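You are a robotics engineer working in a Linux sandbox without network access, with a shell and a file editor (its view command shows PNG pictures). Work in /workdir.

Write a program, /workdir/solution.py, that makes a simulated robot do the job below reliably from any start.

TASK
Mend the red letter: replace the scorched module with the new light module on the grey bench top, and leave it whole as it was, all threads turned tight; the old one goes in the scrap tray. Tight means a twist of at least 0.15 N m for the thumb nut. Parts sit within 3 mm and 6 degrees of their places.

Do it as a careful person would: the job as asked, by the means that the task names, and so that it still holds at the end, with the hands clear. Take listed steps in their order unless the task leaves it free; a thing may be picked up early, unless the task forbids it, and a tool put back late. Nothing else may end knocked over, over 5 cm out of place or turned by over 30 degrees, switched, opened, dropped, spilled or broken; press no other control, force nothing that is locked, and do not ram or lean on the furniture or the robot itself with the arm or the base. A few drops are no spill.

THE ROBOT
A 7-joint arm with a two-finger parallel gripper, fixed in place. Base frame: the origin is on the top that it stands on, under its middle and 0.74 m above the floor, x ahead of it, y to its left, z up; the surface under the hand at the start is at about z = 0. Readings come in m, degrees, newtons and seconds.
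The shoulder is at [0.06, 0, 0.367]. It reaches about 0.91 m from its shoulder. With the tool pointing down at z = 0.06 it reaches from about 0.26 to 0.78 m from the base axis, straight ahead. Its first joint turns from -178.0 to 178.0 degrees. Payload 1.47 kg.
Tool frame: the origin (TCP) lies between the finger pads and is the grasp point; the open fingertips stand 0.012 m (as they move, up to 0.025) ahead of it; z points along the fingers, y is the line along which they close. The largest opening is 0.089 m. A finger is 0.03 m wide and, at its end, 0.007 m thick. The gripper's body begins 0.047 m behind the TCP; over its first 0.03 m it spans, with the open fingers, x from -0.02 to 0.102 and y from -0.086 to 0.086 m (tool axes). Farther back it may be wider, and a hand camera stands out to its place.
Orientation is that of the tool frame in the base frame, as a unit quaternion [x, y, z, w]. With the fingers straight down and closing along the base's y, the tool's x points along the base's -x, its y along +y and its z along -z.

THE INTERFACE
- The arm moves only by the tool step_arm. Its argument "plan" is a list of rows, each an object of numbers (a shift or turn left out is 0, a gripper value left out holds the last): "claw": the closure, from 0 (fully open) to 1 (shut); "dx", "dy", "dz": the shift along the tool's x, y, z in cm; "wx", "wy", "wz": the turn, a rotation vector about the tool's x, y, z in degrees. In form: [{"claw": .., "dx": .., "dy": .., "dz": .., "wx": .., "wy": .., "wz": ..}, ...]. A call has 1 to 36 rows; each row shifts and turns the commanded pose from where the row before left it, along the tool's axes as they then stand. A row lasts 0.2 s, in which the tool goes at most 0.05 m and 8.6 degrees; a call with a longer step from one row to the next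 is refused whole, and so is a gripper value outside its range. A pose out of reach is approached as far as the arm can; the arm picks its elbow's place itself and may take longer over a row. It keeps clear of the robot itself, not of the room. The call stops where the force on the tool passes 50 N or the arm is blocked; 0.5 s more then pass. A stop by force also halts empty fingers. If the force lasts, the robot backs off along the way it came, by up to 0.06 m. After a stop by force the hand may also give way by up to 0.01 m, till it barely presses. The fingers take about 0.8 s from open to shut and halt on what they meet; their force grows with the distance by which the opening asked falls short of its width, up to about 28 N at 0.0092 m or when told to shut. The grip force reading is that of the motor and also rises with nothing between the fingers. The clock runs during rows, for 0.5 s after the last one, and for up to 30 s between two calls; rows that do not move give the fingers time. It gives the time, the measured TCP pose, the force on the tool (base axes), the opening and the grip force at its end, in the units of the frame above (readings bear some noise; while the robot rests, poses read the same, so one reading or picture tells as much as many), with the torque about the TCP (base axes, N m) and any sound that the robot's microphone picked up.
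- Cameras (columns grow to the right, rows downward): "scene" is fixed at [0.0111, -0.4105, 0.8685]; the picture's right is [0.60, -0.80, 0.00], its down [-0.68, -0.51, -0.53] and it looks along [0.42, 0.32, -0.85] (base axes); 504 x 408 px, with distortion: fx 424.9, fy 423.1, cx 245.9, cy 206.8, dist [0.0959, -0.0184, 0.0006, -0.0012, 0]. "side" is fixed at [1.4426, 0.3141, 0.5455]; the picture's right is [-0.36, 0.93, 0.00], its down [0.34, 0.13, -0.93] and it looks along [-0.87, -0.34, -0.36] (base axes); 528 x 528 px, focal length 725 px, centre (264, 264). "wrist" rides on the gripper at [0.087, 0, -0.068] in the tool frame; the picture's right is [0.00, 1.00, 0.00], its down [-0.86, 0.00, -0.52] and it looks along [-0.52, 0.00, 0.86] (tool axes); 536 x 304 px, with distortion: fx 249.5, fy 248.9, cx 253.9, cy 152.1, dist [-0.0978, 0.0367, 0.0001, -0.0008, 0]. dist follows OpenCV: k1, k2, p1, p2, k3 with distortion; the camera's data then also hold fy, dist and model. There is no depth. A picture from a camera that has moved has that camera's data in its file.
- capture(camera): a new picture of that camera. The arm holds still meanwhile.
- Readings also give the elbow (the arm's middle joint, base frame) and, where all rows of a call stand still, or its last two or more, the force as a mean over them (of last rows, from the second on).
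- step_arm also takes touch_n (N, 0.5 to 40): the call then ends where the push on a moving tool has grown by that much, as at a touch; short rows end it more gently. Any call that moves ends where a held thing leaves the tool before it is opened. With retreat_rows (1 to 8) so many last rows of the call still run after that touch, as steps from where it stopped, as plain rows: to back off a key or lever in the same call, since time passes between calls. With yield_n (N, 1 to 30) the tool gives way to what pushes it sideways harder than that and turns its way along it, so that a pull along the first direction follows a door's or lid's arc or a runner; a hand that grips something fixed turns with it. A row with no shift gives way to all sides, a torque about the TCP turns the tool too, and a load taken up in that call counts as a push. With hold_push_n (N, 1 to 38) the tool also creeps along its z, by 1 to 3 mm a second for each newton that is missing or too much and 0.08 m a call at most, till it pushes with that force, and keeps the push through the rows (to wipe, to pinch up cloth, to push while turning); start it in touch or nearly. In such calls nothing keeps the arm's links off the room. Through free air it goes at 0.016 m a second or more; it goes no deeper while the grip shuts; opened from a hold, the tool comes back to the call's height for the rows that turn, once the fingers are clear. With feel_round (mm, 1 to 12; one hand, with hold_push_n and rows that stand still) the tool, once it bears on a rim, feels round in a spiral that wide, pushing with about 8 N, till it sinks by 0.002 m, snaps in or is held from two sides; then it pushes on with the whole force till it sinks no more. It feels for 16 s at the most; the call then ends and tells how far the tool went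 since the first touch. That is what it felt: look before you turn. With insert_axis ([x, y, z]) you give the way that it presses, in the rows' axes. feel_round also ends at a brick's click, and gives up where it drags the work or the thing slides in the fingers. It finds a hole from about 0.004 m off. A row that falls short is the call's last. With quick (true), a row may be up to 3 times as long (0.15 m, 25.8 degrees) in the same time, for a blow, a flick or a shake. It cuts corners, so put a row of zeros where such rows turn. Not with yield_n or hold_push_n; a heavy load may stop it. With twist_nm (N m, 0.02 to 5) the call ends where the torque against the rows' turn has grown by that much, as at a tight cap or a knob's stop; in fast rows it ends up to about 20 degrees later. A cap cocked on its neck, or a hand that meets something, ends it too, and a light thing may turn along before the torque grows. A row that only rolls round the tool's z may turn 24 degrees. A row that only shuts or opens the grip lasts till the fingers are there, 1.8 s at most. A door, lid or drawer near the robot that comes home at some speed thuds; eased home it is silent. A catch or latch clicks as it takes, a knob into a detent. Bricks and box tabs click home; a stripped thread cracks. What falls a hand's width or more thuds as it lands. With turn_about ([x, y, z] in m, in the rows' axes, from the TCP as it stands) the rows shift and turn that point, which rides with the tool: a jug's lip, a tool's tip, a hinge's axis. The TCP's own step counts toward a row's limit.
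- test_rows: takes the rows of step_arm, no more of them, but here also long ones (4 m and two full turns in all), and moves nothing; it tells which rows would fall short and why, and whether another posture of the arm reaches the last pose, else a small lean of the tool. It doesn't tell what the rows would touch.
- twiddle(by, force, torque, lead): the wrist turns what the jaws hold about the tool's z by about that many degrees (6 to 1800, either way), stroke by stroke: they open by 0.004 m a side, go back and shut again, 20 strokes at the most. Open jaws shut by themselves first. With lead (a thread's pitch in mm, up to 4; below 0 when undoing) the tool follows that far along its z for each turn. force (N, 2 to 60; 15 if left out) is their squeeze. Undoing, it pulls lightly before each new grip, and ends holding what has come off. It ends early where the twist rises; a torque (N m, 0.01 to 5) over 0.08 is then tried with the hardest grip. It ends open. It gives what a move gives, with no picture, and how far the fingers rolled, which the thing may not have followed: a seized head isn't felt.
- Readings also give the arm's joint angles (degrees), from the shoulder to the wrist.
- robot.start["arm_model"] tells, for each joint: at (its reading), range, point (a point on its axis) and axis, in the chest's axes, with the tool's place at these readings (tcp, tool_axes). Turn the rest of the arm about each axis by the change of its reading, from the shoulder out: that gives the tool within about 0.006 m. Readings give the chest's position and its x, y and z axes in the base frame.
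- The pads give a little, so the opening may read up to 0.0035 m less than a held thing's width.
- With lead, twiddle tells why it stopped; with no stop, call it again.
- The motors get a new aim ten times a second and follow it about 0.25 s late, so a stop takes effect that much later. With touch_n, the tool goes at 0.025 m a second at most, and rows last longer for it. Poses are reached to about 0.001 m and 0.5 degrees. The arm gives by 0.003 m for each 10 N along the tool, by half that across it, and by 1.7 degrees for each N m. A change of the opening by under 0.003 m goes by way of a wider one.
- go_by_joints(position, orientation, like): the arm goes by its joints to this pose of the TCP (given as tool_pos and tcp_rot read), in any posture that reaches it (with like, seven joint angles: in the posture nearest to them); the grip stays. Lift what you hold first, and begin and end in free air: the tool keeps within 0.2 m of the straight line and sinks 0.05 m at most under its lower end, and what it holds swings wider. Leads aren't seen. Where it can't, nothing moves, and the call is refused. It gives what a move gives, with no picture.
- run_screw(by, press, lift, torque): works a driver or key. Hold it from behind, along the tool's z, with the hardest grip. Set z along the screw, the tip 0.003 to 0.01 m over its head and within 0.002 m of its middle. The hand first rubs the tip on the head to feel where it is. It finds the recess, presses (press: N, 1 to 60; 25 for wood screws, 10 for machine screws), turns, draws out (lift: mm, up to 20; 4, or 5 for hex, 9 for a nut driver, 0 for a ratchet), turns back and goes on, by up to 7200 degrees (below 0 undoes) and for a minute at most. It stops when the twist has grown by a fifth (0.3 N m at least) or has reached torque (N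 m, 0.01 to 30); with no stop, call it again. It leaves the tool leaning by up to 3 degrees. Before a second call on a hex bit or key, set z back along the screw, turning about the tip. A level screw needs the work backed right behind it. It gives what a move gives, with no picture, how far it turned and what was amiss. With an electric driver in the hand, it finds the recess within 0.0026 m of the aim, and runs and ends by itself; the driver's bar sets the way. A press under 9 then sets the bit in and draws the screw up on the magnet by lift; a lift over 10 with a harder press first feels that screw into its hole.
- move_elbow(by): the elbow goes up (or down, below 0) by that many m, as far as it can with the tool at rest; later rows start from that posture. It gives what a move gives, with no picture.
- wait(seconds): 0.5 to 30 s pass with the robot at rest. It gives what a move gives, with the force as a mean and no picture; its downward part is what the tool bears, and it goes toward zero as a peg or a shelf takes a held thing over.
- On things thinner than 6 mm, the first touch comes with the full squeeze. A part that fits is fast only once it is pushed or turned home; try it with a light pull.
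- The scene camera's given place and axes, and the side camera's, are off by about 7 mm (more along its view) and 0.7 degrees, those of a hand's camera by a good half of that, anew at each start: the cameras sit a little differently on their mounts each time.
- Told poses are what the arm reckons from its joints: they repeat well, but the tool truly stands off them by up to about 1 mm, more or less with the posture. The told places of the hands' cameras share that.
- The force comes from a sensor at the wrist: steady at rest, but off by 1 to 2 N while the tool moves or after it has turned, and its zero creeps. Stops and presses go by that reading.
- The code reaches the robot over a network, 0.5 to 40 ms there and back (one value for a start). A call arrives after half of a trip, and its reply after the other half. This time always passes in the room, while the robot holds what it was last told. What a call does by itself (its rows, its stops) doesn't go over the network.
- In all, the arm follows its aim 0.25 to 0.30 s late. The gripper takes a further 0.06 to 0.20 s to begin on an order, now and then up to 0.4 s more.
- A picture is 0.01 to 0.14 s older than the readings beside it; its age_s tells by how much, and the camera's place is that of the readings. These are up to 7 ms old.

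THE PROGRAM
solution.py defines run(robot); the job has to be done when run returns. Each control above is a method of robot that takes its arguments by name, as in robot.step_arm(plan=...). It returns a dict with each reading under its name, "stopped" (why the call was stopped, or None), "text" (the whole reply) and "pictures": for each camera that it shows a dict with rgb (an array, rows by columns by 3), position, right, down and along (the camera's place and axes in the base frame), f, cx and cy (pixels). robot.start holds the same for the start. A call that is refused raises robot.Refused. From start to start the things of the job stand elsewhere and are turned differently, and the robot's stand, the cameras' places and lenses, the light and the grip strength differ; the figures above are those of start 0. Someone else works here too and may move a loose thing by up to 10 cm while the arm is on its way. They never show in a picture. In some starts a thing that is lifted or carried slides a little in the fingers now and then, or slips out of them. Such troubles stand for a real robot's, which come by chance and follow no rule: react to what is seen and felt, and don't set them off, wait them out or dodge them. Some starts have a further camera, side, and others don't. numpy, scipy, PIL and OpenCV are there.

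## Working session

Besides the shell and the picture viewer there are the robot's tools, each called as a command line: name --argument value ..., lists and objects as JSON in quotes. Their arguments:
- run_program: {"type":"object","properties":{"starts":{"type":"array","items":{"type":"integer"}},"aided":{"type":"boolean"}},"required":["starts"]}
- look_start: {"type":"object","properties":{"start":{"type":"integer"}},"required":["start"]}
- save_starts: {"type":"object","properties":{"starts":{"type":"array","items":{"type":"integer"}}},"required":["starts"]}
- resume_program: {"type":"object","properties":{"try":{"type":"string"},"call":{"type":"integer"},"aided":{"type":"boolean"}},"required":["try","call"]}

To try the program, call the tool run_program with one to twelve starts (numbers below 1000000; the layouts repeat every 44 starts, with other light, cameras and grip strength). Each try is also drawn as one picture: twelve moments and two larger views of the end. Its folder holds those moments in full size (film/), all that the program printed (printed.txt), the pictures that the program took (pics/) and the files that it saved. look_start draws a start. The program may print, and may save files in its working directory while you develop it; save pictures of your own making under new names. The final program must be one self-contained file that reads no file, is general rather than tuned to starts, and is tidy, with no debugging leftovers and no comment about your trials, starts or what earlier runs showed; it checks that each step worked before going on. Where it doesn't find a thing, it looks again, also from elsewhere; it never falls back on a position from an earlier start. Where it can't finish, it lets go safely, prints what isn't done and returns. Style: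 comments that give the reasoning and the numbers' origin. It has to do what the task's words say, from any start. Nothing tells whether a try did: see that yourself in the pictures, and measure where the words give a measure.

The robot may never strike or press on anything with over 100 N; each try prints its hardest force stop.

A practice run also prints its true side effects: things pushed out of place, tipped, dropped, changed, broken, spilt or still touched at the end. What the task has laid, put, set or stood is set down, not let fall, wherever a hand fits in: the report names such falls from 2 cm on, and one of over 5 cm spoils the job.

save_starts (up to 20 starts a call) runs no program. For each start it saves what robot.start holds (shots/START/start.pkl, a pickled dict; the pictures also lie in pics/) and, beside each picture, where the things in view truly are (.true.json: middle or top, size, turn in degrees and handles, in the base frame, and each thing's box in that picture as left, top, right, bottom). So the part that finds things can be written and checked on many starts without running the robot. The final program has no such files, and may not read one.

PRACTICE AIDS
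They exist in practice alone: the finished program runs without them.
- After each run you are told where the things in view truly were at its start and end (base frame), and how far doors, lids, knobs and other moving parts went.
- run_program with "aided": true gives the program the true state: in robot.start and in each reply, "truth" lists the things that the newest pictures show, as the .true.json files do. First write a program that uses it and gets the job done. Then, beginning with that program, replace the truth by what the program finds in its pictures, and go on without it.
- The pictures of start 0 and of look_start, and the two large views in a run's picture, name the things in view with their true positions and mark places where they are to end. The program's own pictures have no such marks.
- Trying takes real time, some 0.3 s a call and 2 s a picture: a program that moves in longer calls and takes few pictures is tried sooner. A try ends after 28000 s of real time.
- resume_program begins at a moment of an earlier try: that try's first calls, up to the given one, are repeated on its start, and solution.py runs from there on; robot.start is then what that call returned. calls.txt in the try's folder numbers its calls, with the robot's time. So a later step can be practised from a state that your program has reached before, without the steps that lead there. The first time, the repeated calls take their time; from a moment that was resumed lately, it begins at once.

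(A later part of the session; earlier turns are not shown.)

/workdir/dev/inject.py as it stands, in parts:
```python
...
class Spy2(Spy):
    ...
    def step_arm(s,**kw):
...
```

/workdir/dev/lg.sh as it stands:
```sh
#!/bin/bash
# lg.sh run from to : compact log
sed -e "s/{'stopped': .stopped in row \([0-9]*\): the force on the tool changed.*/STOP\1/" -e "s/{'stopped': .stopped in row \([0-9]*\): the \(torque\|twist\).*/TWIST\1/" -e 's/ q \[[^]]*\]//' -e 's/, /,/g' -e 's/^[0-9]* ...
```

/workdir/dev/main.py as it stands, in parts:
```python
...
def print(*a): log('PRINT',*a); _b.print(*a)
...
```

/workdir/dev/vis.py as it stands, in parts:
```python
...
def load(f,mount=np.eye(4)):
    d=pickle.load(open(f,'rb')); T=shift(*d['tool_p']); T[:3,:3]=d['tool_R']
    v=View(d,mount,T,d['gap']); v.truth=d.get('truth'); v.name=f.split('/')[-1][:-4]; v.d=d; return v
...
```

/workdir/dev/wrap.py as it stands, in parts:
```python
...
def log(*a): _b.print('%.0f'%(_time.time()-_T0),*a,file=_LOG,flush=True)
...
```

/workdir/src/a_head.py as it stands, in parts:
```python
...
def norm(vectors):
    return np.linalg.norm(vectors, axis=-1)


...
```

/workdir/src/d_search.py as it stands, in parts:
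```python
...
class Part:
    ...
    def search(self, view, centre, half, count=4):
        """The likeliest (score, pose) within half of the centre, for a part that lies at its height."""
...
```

```bash
cd /workdir; grep -n ">> \(fit_new\|put_back\|scrap\|take_off\)\|DROP\|FOUND\|left the tool" runs/022_start87/log.txt | cut -c1-160; n=$(grep -n ">> fit_new" runs/022_start87/log.txt | cut -d: -f1); tail -n +$n runs/022_start87/log.txt | sed -e 's/ F \[[^]]*\] T \[[^]]*\]//' -e 's/, /,/g' | grep -v "cap wrist" | head -70 | cut -c1-170
```

```text
82:50 >> take_off_nut thumb nut(254.6 -346.7 50.0 y180.0 t0.0)
150:242 >> take_off_nut thumb nut(152.5 -188.7 50.0 y-179.9 t0.0)
274:636 >> take_off_shell
333:675 PRINT DROP 2 red shell [ 0.43 -0.04  0.12]
389:694    FOUND red shell (373.0 -58.5 0.0 y170.8 t0.0) tilt 0 mid [372.95 -58.5   20.  ]
425:719 >> take_off_plate
469:754 >> scrap_old_module
526:787 >> fit_new_module
787 >> fit_new_module
787 >> find_on_bench light moduleNone
787 >> bench_views
788    search light module 0.54(138.6 -289.3 -0.0 y17.4 t0.0) 0.51(180.6 -329.3 -0.0 y46.3 t0.0) 0.26(460.6 -277.3 -0.0 y52.1 t0.0) 0.9s
789    search light module 0.66(42.6 -151.3 -0.0 y179.5 t0.0) 0.54(184.6 -323.3 -0.0 y133.2 t0.0) 0.54(140.6 -285.3 -0.0 y86.9 t0.0) 0.9s
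790    search light module 0.54(134.6 -287.3 -0.0 y46.3 t0.0) 0.54(178.6 -319.3 -0.0 y86.9 t0.0) 0.54(40.6 -151.3 -0.0 y179.5 t0.0) 1.0s
791    search light module 0.73(42.6 -151.3 -0.0 y179.5 t0.0) 0.50(136.6 -291.3 -0.0 y46.3 t0.0) 0.49(180.6 -321.3 -0.0 y86.9 t0.0) 0.9s
793 #284 step n=4 t517 (496.0 -296.5 105.1 y-126.8 t0.6) g32.0/0 q [-41,31,6,115,-5,34,96] 
794    plan_rows n24 cost 0.13 worst 0.00 opt 0 0.4s
796 #285 step n=15 t520 (33.1 -236.7 149.2 y-126.7 t0.0) g32.0/0 q [-83,-26,-19,175,-16,31,41] 
797    search light module 0.25(40.6 -155.3 -0.0 y150.6 t0.0) 0.1s
797    fit ['MODULE'] (40.6 -155.3 -0.0 y150.6 t0.0) -> (42.7 -153.0 -0.0 y156.8 t0.0) 0.50
797    plan_rows n24 cost 0.12 worst 0.00 opt 0 0.3s
799 #287 step n=14 t524 (459.9 -280.8 151.1 y-126.8 t0.3) g32.0/0 q [-46,19,11,124,-6,36,96] 
800    search light module  0.1s
800 >> take_overview
800    plan_rows n3 cost 0.60 worst 0.00 opt 1 0.1s
802 #289 step n=12 t527 (230.9 -306.4 340.6 y163.9 t0.4) g32.0/0 q [-61,-23,0,137,0,66,135] 
803    plan_rows n3 cost 0.63 worst 0.00 opt 1 0.0s
804 #291 step n=15 t531 (231.2 -306.2 340.2 y-106.1 t0.2) g32.0/0 q [-45,-24,-14,138,-6,66,51] 
805    plan_rows n3 cost 0.13 worst 0.00 opt 0 0.1s
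807 #293 step n=15 t534 (206.3 -263.2 340.2 y-15.7 t0.3) g32.0/0 q [-29,-39,-27,145,-17,72,-29] 
808    plan_rows n3 cost 0.13 worst 0.00 opt 0 0.0s
810 #295 step n=15 t538 (206.1 -263.4 340.1 y74.4 t0.3) g32.0/0 q [-8,-49,-41,144,-31,78,-106] 
811 #297 cap scene
812 #298 cap side
813    search light module 0.54(188.6 -321.3 -0.0 y17.4 t0.0) 0.54(198.6 -185.3 -0.0 y179.5 t0.0) 0.47(256.6 -185.3 -0.0 y179.5 t0.0) 0.9s
814    search light module 0.68(42.6 -151.3 -0.0 y179.5 t0.0) 0.56(196.6 -181.3 -0.0 y5.8 t0.0) 0.55(180.6 -319.3 -0.0 y17.4 t0.0) 0.9s
815    search light module 0.59(192.6 -185.3 -0.0 y0.0 t0.0) 0.55(136.6 -287.3 -0.0 y86.9 t0.0) 0.54(178.6 -319.3 -0.0 y86.9 t0.0) 0.9s
815    search light module 0.77(42.6 -151.3 -0.0 y179.5 t0.0) 0.59(250.6 -189.3 -0.0 y0.0 t0.0) 0.58(196.6 -189.3 -0.0 y179.5 t0.0) 0.9s
816    search light module 0.57(170.6 -337.3 -0.0 y17.4 t0.0) 0.47(134.6 -299.3 -0.0 y17.4 t0.0) 0.41(180.6 -209.3 -0.0 y5.8 t0.0) 0.7s
817    search light module 0.61(44.6 -153.3 -0.0 y179.5 t0.0) 0.54(196.6 -193.3 -0.0 y0.0 t0.0) 0.51(252.6 -193.3 -0.0 y0.0 t0.0) 0.7s
817    plan_rows n24 cost 0.35 worst 0.00 opt 6 0.3s
824 #299 step n=36 t551 (32.9 -237.3 149.9 y164.4 t0.1) g32.0/0 q [-79,-26,-24,174,-20,31,112] 
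824 #300 step n=1 t552 (32.9 -237.4 149.9 y164.4 t0.1) g32.0/0 q [-79,-26,-24,174,-20,31,112] 
825    search light module 0.66(42.6 -153.3 -0.0 y0.0 t0.0) 0.1s
825    fit ['MODULE'] (42.6 -153.3 -0.0 y0.0 t0.0) -> (42.4 -152.4 -0.0 y1.5 t0.0) 1.00
825 >> transfer light module(42.4 -152.4 -0.0 y1.5 t0.0) letter(206.6 -263.3 -0.0 y179.7 t0.0)
825 >> fetch light module(42.4 -152.4 -0.0 y1.5 t0.0)
825 >> pick light module(42.4 -152.4 -0.0 y1.5 t0.0)
825 >> grasp light module(42.4 -152.4 -0.0 y1.5 t0.0)
825    plan_rows n2 cost 32.95 worst 30.53 opt 1 0.0s
826    plan_joints cost 36.52 worst 31.68 opt 0 h 0.17 [ -38.   10.  -76.  168. -135.  -14.   20.] 0.8s
827    plan_joints cost 36.34 worst 31.68 opt 0 h 0.20 [ -38.   10.  -76.  168. -135.  -14.   20.] 0.8s
828    plan_joints cost 36.19 worst 31.68 opt 0 h 0.22 [ -38.   10.  -76.  168. -135.  -14.   20.] 0.8s
829    plan_joints cost 36.25 worst 31.68 opt 0 h 0.25 [ -38.   10.  -76.  168. -135.  -14.   20.] 0.9s
829 >> pick light module(42.4 -152.4 -0.0 y1.5 t0.0)
829 >> grasp light module(42.4 -152.4 -0.0 y1.5 t0.0)
831    plan_rows n136 cost 1.23 worst 0.00 opt 107 2.2s
835 #302 step n=25 t562 (42.5 -185.0 58.9 y-88.4 t40.1) g32.0/0 q [-64,24,-25,150,11,50,-12] 
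836 #303 step n=1 t563 (42.5 -185.0 58.8 y-88.4 t40.1) g50.0/0 q [-64,24,-25,150,11,50,-12] 
837    search light module  0.1s
837    confirm light module (42.4 -152.4 -0.0 y1.5 t0.0) -> (42.4 -152.4 -0.0 y1.5 t0.0) share 0.41 UNSEEN
837 >> find_again light module(42.4 -152.4 -0.0 y1.5 t0.0)
837 >> find_loose light module(42.4 -152.4 -0.0 y1.5 t0.0)
838 #305 step n=6 t565 (43.7 -224.2 104.9 y-88.4 t40.1) g50.0/0 q [-63,18,-28,143,6,61,-9] 
839 #306 step n=1 t566 (43.7 -224.2 104.8 y-88.4 t40.1) g88.7/0 q [-63,18,-28,143,6,61,-9] 
839 >> poses_of_small light module(42.4 -152.4 -0.0 y1.5 t0.0)
839 >> look_round
839    plan_rows n12 cost 32.47 worst 30.07 opt 8 0.2s
840    plan_joints cost 3.21 worst 0.18 opt 2 h 0.17 [  -8.   48. -123.  138. -141.  -77.  -11.] 0.9s
842 #307 step n=14 t570 (43.6 -239.1 320.0 y-88.4 t40.1) g88.7/0 q [-60,-11,-30,130,-5,100,2] 
844 #308 go_b  t572 (-121.4 -397.4 250.9 y-78.3 t34.4) g88.7/0 q [-48,4,-52,132,-39,56,-1] 
845 #309 go_b  t573 (-130.8 -503.6 263.7 y-37.7 t47.9) g88.7/0 q [-34,18,-77,134,-73,12,-5] 
846 #310 go_b  t575 (-39.5 -441.4 258.1 y11.4 t34.3) g88.7/0 q [-20,33,-101,136,-106,-33,-9] 
847 #311 go_b  t577 (32.8 -238.4 319.7 y38.2 t0.2) g88.7/0 q [-7,47,-123,138,-141,-77,-10] 
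848 #312 step n=12 t580 (42.0 -151.8 200.2 y38.5 t0.2) g88.7/0 q [3,48,-127,166,-135,-57,-22] 
849    plan_rows n12 cost 2.17 worst 0.03 opt 9 0.1s
850    plan_joints cost 1.85 worst 0.01 opt 0 h 0.17 [  -7.   42. -105.  149. -129.  -57.   81.] 1.0s
852 #314 step n=8 t583 (32.5 -238.5 200.5 y38.5 t0.2) g88.7/0 q [-13,40,-105,149,-130,-56,-15] 
```

```bash
cd /workdir && cat dev/mv.py; cat > dev/track.py <<'E'
import pickle,glob,sys,numpy as np
# track.py run name : changes of the true place of a thing over the pictures
last=[]
for f in sorted(glob.glob('/workdir/runs/%s/s_*.pkl'%sys.argv[1])):
    d=pickle.load(open(f,'rb'))
    for t in d['truth'] or []:
        if sys.argv[2] in t['name'] and 'centre' in t:
            c=np.array(t['centre'])
            if all(np.linalg.norm(c-l)>0.004 for l in last[-6:]):
                last.append(c); print(f[-8:-4],t['name'],t['centre'],t['yaw'],t['tilt'],'tool',np.round(d['tool_p'],3))
E
python dev/track.py 022_start87 "light module"; python dev/track.py 022_start113 "tray"
```

```text
# when did things move: mv.py run name [thr]
import pickle,glob,sys,numpy as np
last=None
for f in sorted(glob.glob(f'/workdir/runs/{sys.argv[1]}/s_*.pkl')):
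    for t in pickle.load(open(f,'rb'))['truth'] or []:
        if t['name']==sys.argv[2] and 'centre' in t:
            c=np.array(t['centre'])
            if last is None or np.abs(c-last).max()>float((sys.argv+[0.0015])[3]): print(f[-8:-4],'prev',locals().get('pf'),c,t['yaw'],t['tilt']); last=c
            pf=f[-8:-4]; break
0003 light module [0.042, -0.153, 0.008] -179.0 0 tool [ 0.21 -0.26  0.34]
0210 light module [0.253, -0.302, 0.021] -90.0 0 tool [ 0.386 -0.063  0.3  ]
0210 light module [0.25, -0.19, 0.021] 180.0 0 tool [ 0.386 -0.063  0.3  ]
0210 light module [0.195, -0.19, 0.021] 180.0 0 tool [ 0.386 -0.063  0.3  ]
0304 light module [-0.048, -0.115, 0.008] 180.0 0 tool [ 0.042 -0.185  0.059]
0003 scrap tray [0.43, -0.32, 0.013] 163.0 0 tool [ 0.195 -0.26   0.34 ]
0346 scrap tray [0.39, -0.29, 0.054] -175.0 0 tool [ 0.428 -0.322  0.072]
0349 scrap tray [-0.018, -0.279, 0.043] 140.0 33 tool [-0.03  -0.314  0.075]
0358 scrap tray [0.525, -0.226, 0.013] 174.0 0 tool [ 0.562 -0.27   0.2  ]
```

```bash
cd /workdir && dev/lg.sh 022_start113 312 350 150 | grep -v "plan_\|look_round" | head -90
```

```text
#312 step n=15 t596 (411.7 -351.7 104.7 y-175.8 t0.4) F [-1.18,-0.06,0.19] T [0.0,-0.23,-0.04] g88.8/0 
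   fallen 8 [ 461. -349.   12.] (458.5 -349.0 14.4 y38.0 t1.5) tilt 178 share 0.86
   FOUND scorched module (458.5 -349.0 14.4 y38.0 t1.5) tilt 178 mid [ 458.63 -349.06    8.85]
   T scorched module [0.459,-0.35,0.012] -141.0 0 [0.004,0.021]
>> fetch scorched module(458.5 -349.0 14.4 y38.0 t1.5)
>> pick scorched module(458.5 -349.0 14.4 y38.0 t1.5)
>> grasp scorched module(458.5 -349.0 14.4 y38.0 t1.5)
#314 step n=1 t600 (411.7 -351.7 104.7 y-175.8 t0.4) F [-1.12,-0.09,0.04] T [-0.05,-0.22,-0.04] g48.0/0 
#315 step n=13 t603 (458.8 -348.9 70.9 y-112.3 t0.1) F [-0.4,-0.17,-0.02] T [0.02,-0.1,-0.01] g48.0/0 
#316 step n=3 t604 (458.2 -349.2 65.4 y-111.8 t0.1) F [-0.45,0.03,0.0] T [0.0,-0.1,-0.01] g48.0/0 
#317 step touch_n=4 n=9 t606 (458.0 -349.4 47.0 y-111.8 t0.1) F [-0.5,-0.1,1.5] T [-0.03,-0.01,-0.01] g48.0/0 STOP7
#318 step n=3 t608 (458.7 -348.2 70.2 y-112.3 t0.1) F [-0.1,0.11,0.31] T [0.01,-0.01,-0.01] g48.0/0 
>> find_again scorched module(458.5 -349.0 14.4 y38.0 t1.5)
>> find_loose scorched module(458.5 -349.0 14.4 y38.0 t1.5)
#319 step n=4 t609 (458.7 -349.1 105.1 y-112.3 t0.1) F [-0.1,-0.01,0.51] T [0.01,0.03,-0.01] g48.0/0 
#320 step n=1 t610 (458.7 -349.1 105.0 y-112.3 t0.1) F [0.03,-0.07,0.16] T [0.03,-0.02,-0.01] g88.8/0 
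>> poses_of_small scorched module(458.5 -349.0 14.4 y38.0 t1.5)
#321 step n=11 t613 (429.1 -351.2 200.6 y-176.0 t0.2) F [-0.72,0.13,0.42] T [-0.05,-0.13,-0.03] g88.8/0 
#323 step n=15 t616 (461.1 -378.6 200.3 y-86.3 t0.5) F [0.41,0.18,0.13] T [-0.01,0.1,0.01] g88.8/0 
#325 step n=15 t620 (487.8 -347.1 200.7 y3.7 t0.2) F [0.52,0.14,0.0] T [0.02,0.08,0.01] g88.8/0 
#327 step n=15 t624 (456.6 -318.6 199.2 y94.1 t0.1) F [0.03,0.23,0.13] T [0.01,0.03,0.0] g88.8/0 
   blobs brownness [ 333. -453.   38.] [ 467. -342.   14.] [ 449. -355.   13.] [ 455. -352.   -5.] [ 357. -457.   68.] [ 348. -465.   88.]
   fallen 4 [ 467. -342.   14.] (469.5 -343.8 13.8 y31.1 t25.7) tilt 154 share 0.57
   fallen 4 [ 449. -355.   13.] (451.0 -350.5 13.9 y31.9 t26.7) tilt 153 share 0.61
   fallen 4 [ 455. -352.   -5.] (455.3 -352.2 -13.3 y0.0 t0.0) tilt 0 share 0.00
#329 step n=6 t629 (447.0 -304.8 105.2 y92.6 t0.1) F [0.49,0.04,-0.2] T [0.02,0.07,0.0] g88.8/0 
#331 step n=15 t633 (498.6 -352.8 104.9 y2.5 t0.3) F [0.56,0.08,0.02] T [0.01,0.13,0.02] g88.8/0 
#333 step n=15 t636 (451.6 -405.0 105.3 y-87.2 t0.3) F [0.35,0.07,0.12] T [0.0,0.09,0.01] g88.8/0 
#335 step n=15 t640 (399.6 -356.7 105.2 y-177.5 t0.1) F [-0.46,-0.1,0.23] T [0.01,-0.1,-0.03] g88.8/0 
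   fallen 8 [ 449. -355.   13.] (452.7 -352.7 14.6 y37.1 t2.6) tilt 177 share 0.63
   FOUND scorched module (452.7 -352.7 14.6 y37.1 t2.6) tilt 177 mid [ 452.46 -352.83    9.13]
   T scorched module [0.459,-0.349,0.012] -141.0 0 [0.004,0.021]
>> pick scorched module(452.7 -352.7 14.6 y37.1 t2.6)
>> grasp scorched module(452.7 -352.7 14.6 y37.1 t2.6)
#337 step n=1 t644 (399.6 -356.7 105.2 y-177.5 t0.1) F [-0.37,-0.14,0.18] T [-0.01,-0.1,-0.02] g52.8/0 
#338 step n=6 t646 (451.8 -353.0 70.3 y172.0 t0.0) F [-0.22,-0.25,-0.01] T [0.0,-0.12,-0.02] g52.8/0 
#339 step n=3 t647 (452.6 -352.6 65.8 y172.0 t0.0) F [-0.32,-0.03,0.08] T [-0.04,-0.12,-0.03] g52.8/0 
#340 step touch_n=4 n=9 t650 (452.8 -352.5 30.7 y172.0 t0.0) F [0.1,-0.4,0.2] T [0.06,0.01,0.0] g52.8/0 
>> shut_on
#341 step n=1 t655 (452.7 -352.6 30.8 y172.0 t0.1) F [-0.05,-0.23,0.25] T [0.08,0.01,0.01] g20.8/28 
#342 step n=1 t661 (452.7 -352.6 30.8 y172.0 t0.1) F [0.02,-0.22,0.17] T [0.07,0.01,0.0] g20.8/28 
#343 step n=10 t663 (452.3 -352.7 70.3 y172.0 t0.1) F [-0.05,-0.32,-0.68] T [0.06,-0.03,0.0] g20.8/28 
>> set_down scrap tray(428.1 -321.8 -0.0 y162.6 t0.0)
>> bring scrap tray(428.1 -321.8 -0.0 y162.6 t0.0)
#344 step n=4 t664 (452.4 -352.8 105.3 y172.0 t0.1) F [0.04,-0.15,-0.34] T [0.03,0.03,0.0] g20.8/28 
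#345 step n=6 t666 (428.5 -321.5 72.4 y-175.4 t0.1) F [0.32,-0.06,-0.92] T [0.02,0.01,0.01] g20.8/28 
   held scorched module moved [0. 0. 0.] [0. 0. 0.] share 0.29 (428.6 -321.7 56.2 y49.7 t2.6) true (417.0 -321.0 46.0 y-175.0 t0.0)
   search scrap tray 0.66(393.1 -246.8 -0.0 y3.9 t0.0) 0.0s
   confirm scrap tray (428.1 -321.8 -0.0 y162.6 t0.0) -> (428.1 -321.8 -0.0 y162.6 t0.0) share 0.20 UNSEEN
>> put_aside scorched module(428.6 -321.7 56.2 y49.7 t2.6)
>> set_down
>> bring
#347 step n=4 t668 (428.2 -321.8 104.7 y-175.4 t0.1) F [-0.05,-0.37,-0.49] T [0.05,0.03,0.0] g20.8/28 
#348 step n=24 t674 (-29.8 -314.0 75.2 y139.5 t49.4) F [-1.97,-2.12,6.44] T [0.6,-0.07,0.23] g20.8/28 
   held scorched module moved [0. 0. 0.] [0. 0. 0.] share 0.43 (-20.4 -322.0 64.7 y15.0 t47.3) true (-25.0 -317.0 39.0 y140.0 t0.0)
#350 step n=3 t675 (-28.8 -313.2 73.3 y139.5 t49.6) F [-1.88,-3.23,8.22] T [0.74,-0.08,0.2] g20.8/28 
```

```bash
cd /workdir && dev/lg.sh 022_start113 680 710 170 | grep -v "plan_\|look_round\|   fit\|search" | head -50
```

```text
#681 step n=15 t1272 (664.7 -96.3 300.4 y-53.7 t0.1) F [0.22,0.38,-1.69] T [-0.08,0.11,0.02] g56.0/28 
#683 step n=15 t1276 (662.4 -96.0 300.1 y35.7 t0.2) F [0.44,0.22,-1.65] T [-0.05,0.07,0.02] g56.0/28 
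#685 step n=15 t1280 (663.7 -96.2 299.9 y126.0 t0.3) F [-0.21,0.03,-1.65] T [0.02,-0.08,0.0] g56.0/28 
>> poses_of_large red shell(483.2 -96.1 19.9 y-148.0 t0.2)
#687 step n=8 t1285 (573.1 59.6 299.8 y141.7 t0.5) F [-0.67,0.59,-1.8] T [0.0,-0.08,-0.01] g56.0/28 
#689 step n=15 t1289 (573.0 59.3 300.0 y51.8 t0.3) F [0.18,0.27,-1.78] T [-0.02,0.01,0.02] g56.0/27 
#691 step n=15 t1292 (572.7 59.3 300.7 y-38.5 t0.4) F [0.11,0.45,-2.05] T [-0.04,0.12,0.02] g56.0/27 
#693 step n=15 t1296 (573.6 59.8 299.6 y-128.2 t0.2) F [-0.27,-0.01,-1.9] T [0.04,-0.04,-0.01] g56.0/27 
>> poses_of_large red shell(483.2 -96.1 19.9 y-148.0 t0.2)
#695 step n=8 t1301 (393.1 60.3 298.7 y-125.0 t0.3) F [-0.63,0.05,-1.71] T [0.01,0.01,0.0] g56.0/27 
#697 step n=15 t1305 (393.3 60.6 300.2 y-35.0 t0.2) F [0.19,0.33,-1.75] T [-0.07,0.06,0.02] g56.0/27 
#699 step n=15 t1308 (393.5 59.8 300.2 y55.0 t0.3) F [-0.14,0.33,-1.76] T [-0.05,-0.02,0.02] g56.0/27 
#701 step n=15 t1310 (393.8 58.9 302.1 y83.2 t0.2) F [-0.3,0.4,-0.3] T [-0.04,-0.02,0.01] g0.0/15 {'stopped': 'stopped in row 6: the held thing left the tool; the command
PRINT Stopped,because what was held slipped out of the fingers. Not done: put back the shell; screw the first thumb nut tight; screw the second thumb nut tight; check the
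>> let_go
#702 step n=1 t1311 (394.0 59.1 301.9 y83.2 t0.2) F [-0.15,0.28,-0.36] T [-0.01,-0.01,0.01] g14.0/0 
#703 step n=5 t1313 (393.6 59.0 340.8 y83.2 t0.2) F [-0.27,0.41,0.2] T [-0.03,0.0,0.01] g14.0/0 
END
```

```bash
cd /workdir && dev/lg.sh 022_start66 378 430 150 | grep -v "plan_\|look_round\|   fit\|search" | head -70
```

```text
#378 step n=8 t676 (231.6 -262.5 78.2 y60.4 t0.3) F [0.01,-0.22,-0.11] T [0.0,-0.01,0.02] g37.6/0 
   confirm thumb nut (231.9 -262.0 10.0 y0.4 t0.0) -> (231.3 -261.8 10.0 y0.4 t0.0) share 0.88 
#380 step n=3 t677 (231.5 -262.0 72.9 y60.4 t0.6) F [-0.13,0.25,0.23] T [-0.03,-0.05,0.02] g37.6/0 
#381 step touch_n=4 n=9 t679 (231.5 -262.1 38.0 y60.4 t0.3) F [-0.2,0.0,0.1] T [0.0,-0.03,0.0] g37.6/0 
>> shut_on
#382 step n=1 t680 (231.5 -262.0 37.9 y60.4 t0.3) F [-0.1,-0.24,0.12] T [0.05,-0.02,0.0] g22.8/28 
#383 step n=1 t681 (231.5 -262.1 37.9 y60.4 t0.3) F [-0.15,-0.2,0.12] T [0.03,-0.01,0.0] g22.8/28 
#385 step n=11 t684 (231.8 -261.7 78.0 y60.4 t0.3) F [-0.25,-0.55,-0.46] T [0.06,-0.01,0.01] g22.8/27 
>> bring letter(256.0 -161.6 0.0 y-179.6 t0.0)
#386 step n=4 t685 (231.2 -262.6 105.0 y60.4 t0.3) F [-0.35,-0.27,-0.2] T [0.07,-0.05,0.0] g22.8/28 
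#387 step n=19 t690 (305.0 -242.8 109.3 y-179.7 t0.2) F [1.49,-0.71,-0.95] T [0.13,0.28,-0.08] g22.8/28 
   held thumb nut moved [0. 0. 0.] [0. 0. 0.] share 0.44 (304.6 -243.2 81.4 y120.4 t0.3) true (306.0 -243.0 82.0 y-150.0 t0.0)
   confirm letter (256.0 -161.6 0.0 y-179.6 t0.0) -> (255.2 -161.8 0.0 y-179.6 t0.0) share 1.00 
>> insert
#389 step n=3 t691 (304.3 -243.5 109.2 y-179.2 t0.5) F [1.52,-0.55,-1.06] T [0.12,0.31,-0.08] g22.8/28 
#390 step touch_n=4 n=5 t693 (304.7 -243.5 89.8 y-179.7 t0.6) F [0.1,-0.4,-0.4] T [0.06,0.02,0.0] g22.8/28 
#391 step n=3 t694 (303.9 -243.3 90.2 y-179.7 t0.2) F [0.0,-0.39,-0.24] T [0.07,0.03,0.0] g22.8/28 
#392 step touch_n=2 n=9 t696 (304.2 -243.3 85.2 y-179.7 t0.1) F [0.7,2.6,-0.5] T [0.02,-0.06,0.0] g22.8/27 STOP7
>> screw_down
#393 step twist_nm=0.1 n=5 t697 (304.4 -243.4 85.3 y89.9 t0.1) F [-1.4,1.2,-0.3] T [-0.06,-0.3,0.06] g22.8/28 
#394 step n=6 t700 (303.9 -243.3 85.3 y-179.5 t0.5) F [-0.2,-0.4,-0.2] T [0.04,-0.02,0.02] g22.8/28 
#395 step twist_nm=0.1 n=9 t704 (304.5 -243.5 85.0 y0.3 t0.2) F [-0.4,-1.8,0.7] T [-0.1,-0.36,0.11] g22.8/28 
#396 step n=10 t707 (304.3 -243.3 85.4 y-179.7 t0.3) F [0.6,-0.6,0.4] T [0.01,0.03,0.02] g22.8/28 
#397 step twist_nm=0.1 n=9 t711 (303.8 -243.3 85.1 y0.2 t0.2) F [-2.0,1.8,3.3] T [-0.14,-0.33,0.1] g22.8/28 
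#398 step n=10 t714 (304.6 -243.0 84.3 y-179.8 t0.3) F [0.6,-0.4,0.3] T [-0.03,-0.08,0.03] g22.8/28 
#399 step twist_nm=0.1 n=9 t718 (303.8 -242.9 84.1 y0.3 t0.1) F [-3.2,3.2,1.2] T [-0.17,-0.3,0.1] g22.8/28 
#400 step n=10 t722 (303.6 -243.1 83.7 y-179.8 t0.3) F [0.3,1.8,0.4] T [0.07,0.06,0.03] g22.8/28 
#401 step twist_nm=0.1 n=9 t726 (304.1 -243.7 83.7 y0.5 t0.3) F [-1.7,0.5,0.9] T [-0.09,-0.38,0.09] g22.8/28 
#402 step n=10 t730 (304.3 -243.5 83.3 y-179.7 t0.2) F [0.7,-0.7,0.4] T [-0.01,0.0,0.02] g22.8/27 
#403 step twist_nm=0.1 n=9 t733 (304.0 -243.1 83.0 y18.8 t0.0) F [-2.5,1.4,1.2] T [-0.12,-0.39,0.08] g22.8/28 TWIST9
#404 step n=10 t736 (304.0 -242.7 83.4 y-179.5 t0.3) F [-0.1,0.4,0.4] T [0.01,-0.07,0.02] g22.4/28 
#405 step twist_nm=0.1 n=9 t740 (305.1 -243.0 83.1 y0.5 t0.5) F [0.7,0.5,2.5] T [-0.12,-0.37,0.09] g22.4/27 
#406 step n=10 t744 (304.6 -242.7 82.2 y-180.0 t0.4) F [0.4,-0.4,0.2] T [-0.05,-0.05,0.03] g22.4/27 
#407 step twist_nm=0.1 n=9 t747 (304.1 -242.3 81.9 y0.2 t0.1) F [-2.0,1.0,0.5] T [-0.11,-0.34,0.1] g22.4/28 
#408 step n=10 t750 (304.3 -242.7 81.5 y-179.5 t0.2) F [0.0,1.3,0.7] T [0.06,0.02,0.01] g22.4/28 
#409 step twist_nm=0.1 n=9 t754 (304.6 -242.8 81.3 y22.4 t0.2) F [-1.8,1.3,1.6] T [-0.19,-0.33,0.07] g22.4/28 TWIST9
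#410 step n=9 t757 (304.2 -242.6 81.1 y-179.4 t0.1) F [-0.1,-0.6,0.1] T [0.05,-0.03,0.02] g22.8/28 
#411 step twist_nm=0.1 n=9 t761 (304.9 -242.6 80.8 y0.6 t0.1) F [-2.0,1.3,1.3] T [-0.17,-0.32,0.11] g22.8/28 
#412 step n=10 t765 (305.0 -242.8 81.4 y-179.4 t0.2) F [0.3,0.8,0.1] T [-0.02,0.05,0.02] g22.8/28 
#413 step twist_nm=0.1 n=9 t769 (304.1 -242.8 81.2 y16.1 t0.1) F [-1.6,0.3,0.7] T [-0.02,-0.38,0.1] g22.4/28 TWIST9
#414 step n=10 t772 (304.2 -242.6 80.9 y-179.5 t0.2) F [1.0,0.7,-0.1] T [0.03,-0.01,0.01] g22.8/28 
>> tighten
#415 step twist_nm=0.24 n=35 t780 (304.5 -242.7 80.7 y75.4 t0.2) F [-1.8,0.0,0.5] T [-0.09,-0.33,0.1] g22.8/28 
#416 step n=7 t784 (304.3 -242.6 81.4 y-179.7 t0.3) F [0.6,-1.5,0.3] T [0.04,-0.04,-0.02] g22.4/28 
#417 step twist_nm=0.21 n=35 t792 (304.3 -242.3 81.3 y75.3 t0.2) F [-2.0,0.3,0.8] T [-0.13,-0.38,0.05] g22.4/28 
#418 step n=7 t795 (304.4 -242.3 81.1 y-179.4 t0.1) F [1.8,-1.2,0.3] T [-0.01,-0.04,0.02] g22.8/28 
#419 step twist_nm=0.18 n=35 t802 (304.0 -242.6 81.0 y75.5 t0.0) F [-1.1,1.2,0.2] T [-0.09,-0.28,0.05] g22.8/28 
#420 step n=7 t805 (303.8 -242.4 80.9 y-179.4 t0.0) F [-0.1,-0.1,0.0] T [-0.03,0.02,0.01] g22.4/28 
PRINT Stopped,because the fingers slip on the thumb nut before it is tight. Not done: screw the first thumb nut tight; screw the second thumb nut tigh
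>> let_go
#421 step touch_n=3 n=16 t806 (303.8 -242.4 80.9 y-179.4 t0.1) F [-0.4,-0.2,0.1] T [-0.03,-0.05,-0.02] g22.4/28 STOP2
#422 step n=1 t807 (303.8 -242.4 80.9 y-179.4 t0.1) F [-0.06,-0.12,0.05] T [-0.03,0.01,0.0] g36.4/0 
#423 step n=5 t809 (303.8 -241.9 120.7 y-179.4 t0.1) F [-0.13,-0.03,-0.14] T [0.0,0.0,0.0] g36.8/0 
END
```

```bash
cd /workdir && cat > dev/tw.py <<'E'
import re,glob,sys,numpy as np
for f in sorted(sum([glob.glob('/workdir/runs/%s_*/log.txt'%r) for r in sys.argv[1:]],[])):
    prev=None; out=[]
    for l in open(f):
        if '>> screw_down' in l: out.append('\n   ')
        m=re.search(r'#\d+ step (.*?)n=(\d+) t\d+ \(\S+ \S+ (\S+) y(\S+) .*T \[(\S+), (\S+), (\S+)\] g\S+/(\d+)',l)
        if not m: continue
        y,tz=float(m[4]),float(m[7])
        if 'twist' in m[1]:
            a=(prev[0]-y+30)%360-30; tw=float(m[1].split('=')[1])
            st='stopped' in l
            out.append(('[%s%.0fd %.2f>%.2f]'%('' if tw<0.15 else 'T%.2f%s '%(tw,'' if st else ' NO'),a,prev[1],tz)) if st or tw>0.15 else '%d'%round(100*(tz-prev[1])))
        prev=(y,tz)
    if out: print(f.split('/')[-2],*out)
E
python dev/tw.py 019 022
```

```text
019_start100 
    -1 0 -1 -1 -1 -7 -5 -3 -6 -6 -5 -5 [95d 0.02>-0.06] [T0.24 30d 0.04>-0.04] 
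    0 -8 -12 -7 -6 -8 -12 -7 -8 -6 -6 -5 [96d -0.01>-0.11] [T0.24 35d 0.05>-0.07]
019_start105 
    2 -3 -5 -2 -1 -3 0 -1 0 4 0 -4 [102d -0.01>-0.08] [T0.24 25d 0.01>-0.15]
019_start113 
    -2 -3 -5 -1 -6 -6 -5 -7 -2 -5 -2 -3 [102d 0.01>-0.11] [T0.24 27d 0.06>-0.09]
019_start15 
    1 -5 2 -1 2 0 -1 -5 -3 -5 -2 5 [95d -0.01>-0.03] [T0.24 25d 0.03>-0.15] 
    0 1 -4 -3 -2 2 -2 -7 -2 -4 0 -4 [101d 0.03>-0.06] [T0.24 33d 0.03>-0.10]
019_start44 
    1 -1 1 -1 4 0 -1 -4 1 1 -2 -6 [125d 0.00>-0.11] [T0.24 20d 0.02>-0.11] 
    12 1 3 4 0 3 0 -4 4 -1 -2 5 [100d 0.02>-0.09] [T0.24 23d -0.01>-0.11]
019_start45 
    1 -1 -1 -5 0 0 -7 -2 -4 -5 -5 -4 [120d 0.03>-0.07] [T0.24 27d 0.03>-0.03] 
    0 -4 -6 0 0 -2 -4 -2 -2 -1 0 -8 [97d -0.02>-0.07] [T0.24 30d -0.06>-0.07]
019_start5 
    -3 1 0 0 1 -4 0 1 2 -1 -3 -1 [104d 0.01>-0.15] [T0.24 24d 0.03>-0.14] 
    -1 -4 -3 -4 -3 -8 -5 -4 -5 -6 -6 -4 -5 -5 -6 -8 -2 -6 -4 -4 -6 -4 -4 -5 -8 -1 -5 -8 0 -4 -2 -7 -5 -5 -7 -4 [40d 0.01>-0.14] [T0.24 25d 0.05>-0.20]
019_start51 
    -1 -1 -6 -5 -4 -3 -5 -7 -5 -4 -9 -3 [106d 0.00>-0.15] [T0.24 30d 0.05>-0.13] 
    1 -4 1 -3 -5 -8 -6 -6 -5 -1 -3 -3 [97d 0.01>-0.14] [T0.24 20d 0.03>-0.15]
019_start67 
    -1 -7 -3 -2 -2 -1 -1 -7 -7 -2 -1 -3 [103d 0.00>-0.04] [T0.24 28d 0.02>-0.15] 
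    -1 1 -4 1 -5 2 -2 2 4 2 0 0 -2 -1 2 -1 -1 1 -1 2 -2 0 -4 -3 4 1 5 -3 1 -4 3 1 2 -4 0 -1 [31d -0.02>-0.05] [T0.24 27d 0.04>-0.17]
019_start72 
    2 0 -3 -5 -3 -2 0 -5 4 -4 -3 -1 0 -4 0 4 2 -3 -6 [15d 0.01>-0.11] [T0.24 28d 0.01>-0.14]
019_start91 
    0 -1 -2 -5 -1 -6 -4 -4 -2 0 0 -3 7 [4d 0.04>-0.02] [T0.24 3d -0.11>-0.15]
022_start0 
    3 0 0 -3 0 -1 -5 -4 -4 -5 -3 -5 [92d 0.03>-0.08] [T0.24 7d 0.08>-0.11] 
    2 3 -4 1 0 0 0 2 0 0 -3 2 [95d 0.01>-0.08] [T0.24 13d 0.02>0.07]
022_start10 
    -2 0 -3 1 -3 1 0 -2 -2 -1 -1 -1 [109d 0.03>-0.12] [T0.24 34d 0.04>-0.14] 
    4 7 5 7 7 4 6 4 10 3 7 9 [115d 0.02>0.00] [T0.24 22d 0.06>-0.14]
022_start105 
    0 -1 -5 -5 -1 0 -4 -5 0 2 1 -1 [108d -0.01>-0.09] [T0.24 34d 0.05>-0.08] 
    4 2 -2 -2 -2 -1 0 -4 -2 -1 -1 2 1 -2 0 2 -2 -4 1 0 -4 1 -2 -5 2 3 -1 2 2 -2 -2 -3 -1 -3 -5 2 [39d 0.02>0.04] [T0.24 28d -0.08>0.01]
022_start124 
    1
022_start34 
    -1 -1 -1 2 -1 -3 1 -3 -3 -5 -1 1 [104d 0.02>-0.11] [T0.24 28d 0.05>-0.16] 
    2 -1 2 0 2 -2 -1 -2 0 2 0 -4 [103d 0.00>-0.07] [T0.24 31d 0.03>-0.12]
022_start46 
    3 -7 -10 -4 -4 -7 -4 -5 -9 -7 -8 -4 [156d 0.02>-0.11] [T0.24 29d 0.04>-0.11] 
    4 2 -2 1 -1 2 4 1 -5 -3 -2 -3 -2 0 1 -3 -3 0 4 2 2 -2 3 -4 -1 -1 1 -2 1 -3 -2 3 1 3 4 -2 [42d -0.01>-0.10] [T0.24 24d 0.00>-0.11]
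022_start66 
    6 9 8 7 6 [162d 0.02>0.08] 7 7 [158d 0.01>0.07] 9 [164d 0.02>0.10] [T0.24 NO 105d 0.01>0.10] [T0.21 NO 105d -0.02>0.05] [T0.18 NO 105d 0.02>0.05]
022_start72 
    4 0 -1 -3 2 -6 1 -3 -6 0 -3 -5 [100d 0.02>-0.13] [T0.24 22d 0.04>-0.10]
022_start91 
    3 1 -1 -2 -2 -6 1 -1 -5 -3 -5 -5 [100d 0.01>-0.04] [T0.24 34d 0.05>-0.06] 
    1 -4 -2 -2 0 -2 -1 1 -2 -1 3 -3 [98d 0.02>-0.10] [T0.24 22d 0.00>-0.11]
```

```bash
cd /workdir && grep -B3 -A4 ">> tighten" runs/022_start0/log.txt | sed -e 's/ q \[[^]]*\]//' | cut -c1-260; grep -B5 -A4 ">> tighten" runs/019_start91/log.txt | cut -c1-260; tail -5 runs/022_start0/calls.txt | cut -c1-200
```

```text
1170 #423 step n=10 t811 (350.0 -247.4 78.6 y30.7 t0.7) F [0.2, -0.3, -0.1] T [0.04, 0.02, 0.03] g22.9/28 
1183 #424 step twist_nm=0.1 n=19 t814 (350.3 -247.0 78.3 y-61.7 t0.6) F [0.5, -0.4, 0.2] T [0.04, 0.03, -0.08] g22.3/28 {'stopped': 'stopped in row 12: the torque grew by the amount asked; the commanded pose is now the measured on
1188 #425 step n=7 t817 (350.0 -247.4 78.3 y31.1 t0.7) F [0.0, -0.5, 0.4] T [-0.03, 0.03, 0.08] g22.0/28 
1188 >> tighten
1191 #426 step twist_nm=0.24 n=35 t818 (350.1 -247.4 78.3 y24.2 t0.5) F [0.7, -0.1, -0.1] T [-0.02, -0.02, -0.11] g22.3/28 {'stopped': 'stopped in row 3: the torque grew by the amount asked; the commanded pose is now the measured one
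1191 >> release letter(301.8 -164.7 -0.0 y-179.7 t0.0)
1194 #427 step n=1 t819 (350.1 -247.3 78.3 y24.2 t0.5) F [0.21, 0.0, 0.0] T [0.02, 0.04, 0.0] g36.4/0 
1195 #428 step n=5 t821 (349.8 -246.9 118.0 y24.2 t0.5) F [-0.05, 0.19, 0.1] T [-0.01, -0.01, -0.01] g36.4/0 
--
1397 #470 step n=10 t919 (248.6 -91.3 77.2 y-179.5 t0.3) F [-0.1, 1.1, -0.1] T [-0.06, -0.03, 0.01] g22.9/28 
1406 #471 step twist_nm=0.1 n=19 t922 (248.8 -91.1 77.0 y85.1 t0.2) F [0.4, 0.7, 0.4] T [0.08, -0.02, -0.08] g22.9/28 {'stopped': 'stopped in row 12: the torque grew by the amount asked; the commanded pose is now the measured on
1412 #472 step n=7 t925 (248.2 -91.1 77.2 y-179.4 t0.5) F [-1.0, -1.3, 1.0] T [0.01, 0.02, 0.02] g22.9/28 
1412 >> tighten
1421 #473 step twist_nm=0.24 n=35 t928 (248.3 -91.2 77.2 y167.8 t0.2) F [0.0, 0.4, -0.3] T [-0.07, -0.03, 0.07] g22.9/28 {'stopped': 'stopped in row 5: the torque grew by the amount asked; the commanded pose is now the measured one
1421 >> release letter(302.0 -166.2 -0.0 y179.9 t0.0)
1423 #474 step n=1 t929 (248.3 -91.2 77.1 y167.8 t0.2) F [-0.04, 0.4, -0.05] T [-0.07, 0.0, 0.01] g36.7/0 
1424 #475 step n=5 t930 (248.4 -91.2 117.2 y167.8 t0.2) F [-0.31, 0.22, 0.14] T [-0.04, -0.02, 0.0] g36.7/0 
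890 #316 step n=10 t605 (303.5 -344.5 79.7 y90.5 t0.3) F [-0.1, 0.3, 0.2] T [-0.06, 0.02, 0.02] g22.8/28 q [-68, 22, 11, 138, -12, 21, -136] 
906 #317 step twist_nm=0.1 n=19 t609 (303.4 -345.3 79.3 y-89.6 t0.3) F [0.0, -0.2, 0.4] T [0.01, 0.06, 0.09] g22.8/27 q [-29, 24, -23, 137, 24, 23, 17] 
909 #318 step n=10 t613 (303.4 -345.2 79.7 y90.3 t0.3) F [-0.9, -2.1, -0.2] T [0.0, -0.08, 0.04] g22.8/28 q [-68, 22, 11, 138, -12, 21, -136] 
912 #319 step twist_nm=0.1 n=19 t614 (303.9 -344.7 79.5 y86.6 t0.4) F [0.0, 0.2, 0.4] T [-0.02, 0.08, -0.02] g22.4/28 q [-67, 22, 10, 138, -11, 21, -133] {'stopped': 'stopped in row 3: the torque grew by the amount asked; the commanded pose is now the measured
915 #320 step n=3 t615 (303.2 -345.6 79.9 y90.3 t0.2) F [0.5, 0.1, 0.2] T [0.0, 0.07, -0.11] g22.4/28 q [-68, 22, 11, 138, -12, 21, -136] 
915 >> tighten
917 #321 step twist_nm=0.24 n=35 t616 (303.2 -345.7 79.9 y87.7 t0.2) F [0.3, -0.4, -0.2] T [0.02, -0.02, -0.15] g22.0/27 q [-67, 22, 11, 138, -12, 21, -134] {'stopped': 'stopped in row 3: the torque grew by the amount asked; the commanded pose is now the measu
917 >> release letter(255.9 -263.9 -0.0 y-179.7 t0.0)
920 #322 step n=1 t618 (303.1 -345.7 79.8 y87.7 t0.2) F [0.24, -0.24, 0.05] T [0.02, 0.08, 0.0] g35.6/0 q [-67, 22, 11, 138, -12, 21, -134] 
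921 #323 step n=5 t619 (302.9 -345.9 120.4 y87.7 t0.2) F [-0.36, -0.05, 0.18] T [0.03, -0.03, -0.01] g35.6/0 q [-69, 15, 14, 139, -8, 27, -137] 
474 928.7 s step_arm
475 930.2 s step_arm
476 930.2 s capture
477 932.3 s step_arm
478 932.3 s capture
```

```bash
cd /workdir && cat > solution.py <<'E'
import numpy as np
from scipy.spatial.transform import Rotation
def run(robot):
    S=[{"dz":0.0}]*2
    def show(tag,o):
        R=Rotation.from_quat(o['tcp_rot']).as_matrix(); c=robot.capture(camera='wrist')
        p=np.array(o['tool_pos'])
        n=[t for t in c['truth'] if t['name']=='thumb nut' and np.linalg.norm(np.array(t['centre'][:2])-p[:2])<0.01]
        l=[t['yaw'] for t in c['truth'] if t['name']=='letter plaque']
        print(tag,'yaw %.1f'%np.degrees(np.arctan2(R[1,0],R[0,0])),'Tz',o['wrist_torque'][2],'nut',[t['yaw'] for t in n],l,(o['stopped'] or '')[:20],o.get('heard',''))
        return o
    def regrip():
        show('open',robot.step_arm(plan=[{'claw':0.65}]+S)); show('shut',robot.step_arm(plan=[{'claw':1.0}]+S))
    show('start',robot.step_arm(plan=S))
    show('tight',robot.step_arm(plan=[{'wz':3.0}]*35,twist_nm=0.24))
    regrip()
    for k in range(14):
        o=show('+3',robot.step_arm(plan=[{'wz':3.0}]+S))
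        if o['wrist_torque'][2]>0.33: break
    regrip()
    for k in range(12): show('-3',robot.step_arm(plan=[{'wz':-3.0}]+S))
    regrip()
    for k in range(16):
        o=show('+3',robot.step_arm(plan=[{'wz':3.0}]+S))
        if o['wrist_torque'][2]>0.3: break
    show('open',robot.step_arm(plan=[{'claw':0.65}]+S))
E
```

```text
(no output)
```

resume_program --try "022_start0" --call 425 --aided true

```text
start 0: the program ran to its end; ended at 879 s after 102 calls; force stops 0; side effects: none; picture: runs/023_start0/film.png
truly, at the start (base frame, m): light module middle [0.039, -0.155, 0.008], turned 50.0 degrees; letter shell middle [0.306, -0.165, 0.03], turned 180.0 degrees; thumb nut middle [0.354, -0.247, 0.057], turned 180.0 degrees; thumb nut middle [0.252, -0.091, 0.057], turned 180.0 degrees; scrap tray top [0.66, -0.089, 0.004], turned -144.0 degrees; letter plaque middle [0.307, -0.165, 0.03], turned 180.0 degrees; scrap tray middle [0.66, -0.089, 0.013], turned -144.0 degrees; leaflet middle [0.363, -0.426, 0.133], turned 180.0 degrees
truly, at the end (base frame, m): light module middle [0.35, -0.146, 0.021], turned 89.0 degrees; letter shell middle [0.302, -0.163, 0.03], turned 179.0 degrees; thumb nut middle [0.348, -0.247, 0.057], turned 6.0 degrees; thumb nut middle [0.237, -0.187, 0.017], turned 179.0 degrees; scorched module middle [0.659, -0.089, 0.012], turned -114.0 degrees; scrap tray top [0.66, -0.089, 0.004], turned -144.0 degrees; letter plaque middle [0.303, -0.164, 0.03], turned 179.0 degrees; leaflet middle [0.363, -0.426, 0.133], turned 180.0 degrees; scrap tray middle [0.66, -0.089, 0.013], turned -144.0 degrees
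start yaw 31.1 Tz 0.04 nut [16.0] [180.0]  
tight yaw 24.1 Tz -0.13 nut [11.0] [180.0] stopped in row 3: th 
open yaw 24.4 Tz 0.0 nut [11.0] [180.0]  
shut yaw 24.4 Tz -0.02 nut [11.0] [180.0]  
+3 yaw 21.7 Tz 0.26 nut [9.0] [180.0]  
+3 yaw 18.6 Tz 0.2 nut [7.0] [180.0]  
+3 yaw 16.0 Tz 0.12 nut [7.0] [180.0]  
+3 yaw 12.6 Tz 0.21 nut [6.0] [180.0]  
+3 yaw 9.8 Tz 0.19 nut [6.0] [180.0]  
+3 yaw 6.5 Tz 0.16 nut [6.0] [180.0]  
+3 yaw 3.4 Tz 0.07 nut [6.0] [180.0]  
+3 yaw 0.6 Tz 0.09 nut [6.0] [180.0]  
+3 yaw -2.4 Tz 0.06 nut [6.0] [180.0]  
+3 yaw -5.5 Tz 0.06 nut [6.0] [180.0]  
+3 yaw -8.4 Tz 0.15 nut [6.0] [180.0]  
+3 yaw -11.2 Tz 0.27 nut [6.0] [180.0]  
+3 yaw -14.2 Tz 0.15 nut [6.0] [180.0]  
+3 yaw -17.2 Tz 0.16 nut [5.0] [180.0]  
open yaw -17.8 Tz -0.01 nut [5.0] [180.0]  
shut yaw -17.8 Tz 0.09 nut [5.0] [180.0]  
-3 yaw -14.8 Tz -0.02 nut [5.0] [180.0]  
-3 yaw -11.8 Tz -0.05 nut [5.0] [180.0]  
-3 yaw -9.1 Tz -0.13 nut [6.0] [180.0]  
-3 yaw -6.1 Tz -0.29 nut [6.0] [180.0]  
-3 yaw -3.2 Tz -0.21 nut [9.0] [180.0]  
-3 yaw -0.1 Tz -0.18 nut [11.0] [180.0]  
-3 yaw 3.2 Tz -0.12 nut [15.0] [180.0]  
-3 yaw 6.0 Tz -0.08 nut [18.0] [180.0]  
-3 yaw 8.9 Tz -0.11 nut [21.0] [180.0]  
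-3 yaw 12.3 Tz -0.07 nut [24.0] [180.0]  
-3 yaw 14.9 Tz -0.05 nut [27.0] [180.0]  
-3 yaw 18.3 Tz 0.0 nut [30.0] [180.0]  
open yaw 18.3 Tz -0.01 nut [30.0] [180.0]  
shut yaw 18.2 Tz -0.01 nut [30.0] [180.0]  
+3 yaw 15.5 Tz -0.01 nut [27.0] [180.0]  
+3 yaw 12.5 Tz 0.06 nut [25.0] [180.0]  
+3 yaw 9.6 Tz 0.06 nut [22.0] [180.0]  
+3 yaw 6.7 Tz 0.08 nut [20.0] [180.0]  
+3 yaw 3.6 Tz 0.11 nut [18.0] [180.0]  
+3 yaw 0.7 Tz 0.12 nut [16.0] [180.0]  
+3 yaw -2.4 Tz 0.09 nut [13.0] [180.0]  
+3 yaw -5.2 Tz 0.12 nut [11.0] [180.0]  
+3 yaw -8.1 Tz 0.17 nut [9.0] [179.0]  
+3 yaw -11.1 Tz 0.28 nut [7.0] [179.0]  
+3 yaw -14.4 Tz 0.13 nut [7.0] [179.0]  
+3 yaw -17.4 Tz 0.08 nut [6.0] [179.0]  
+3 yaw -20.3 Tz 0.23 nut [6.0] [179.0]  
+3 yaw -23.5 Tz 0.18 nut [6.0] [179.0]  
+3 yaw -26.2 Tz 0.15 nut [6.0] [179.0]  
+3 yaw -29.4 Tz 0.13 nut [6.0] [179.0]  
open yaw -29.4 Tz 0.0 nut [6.0] [179.0]
```

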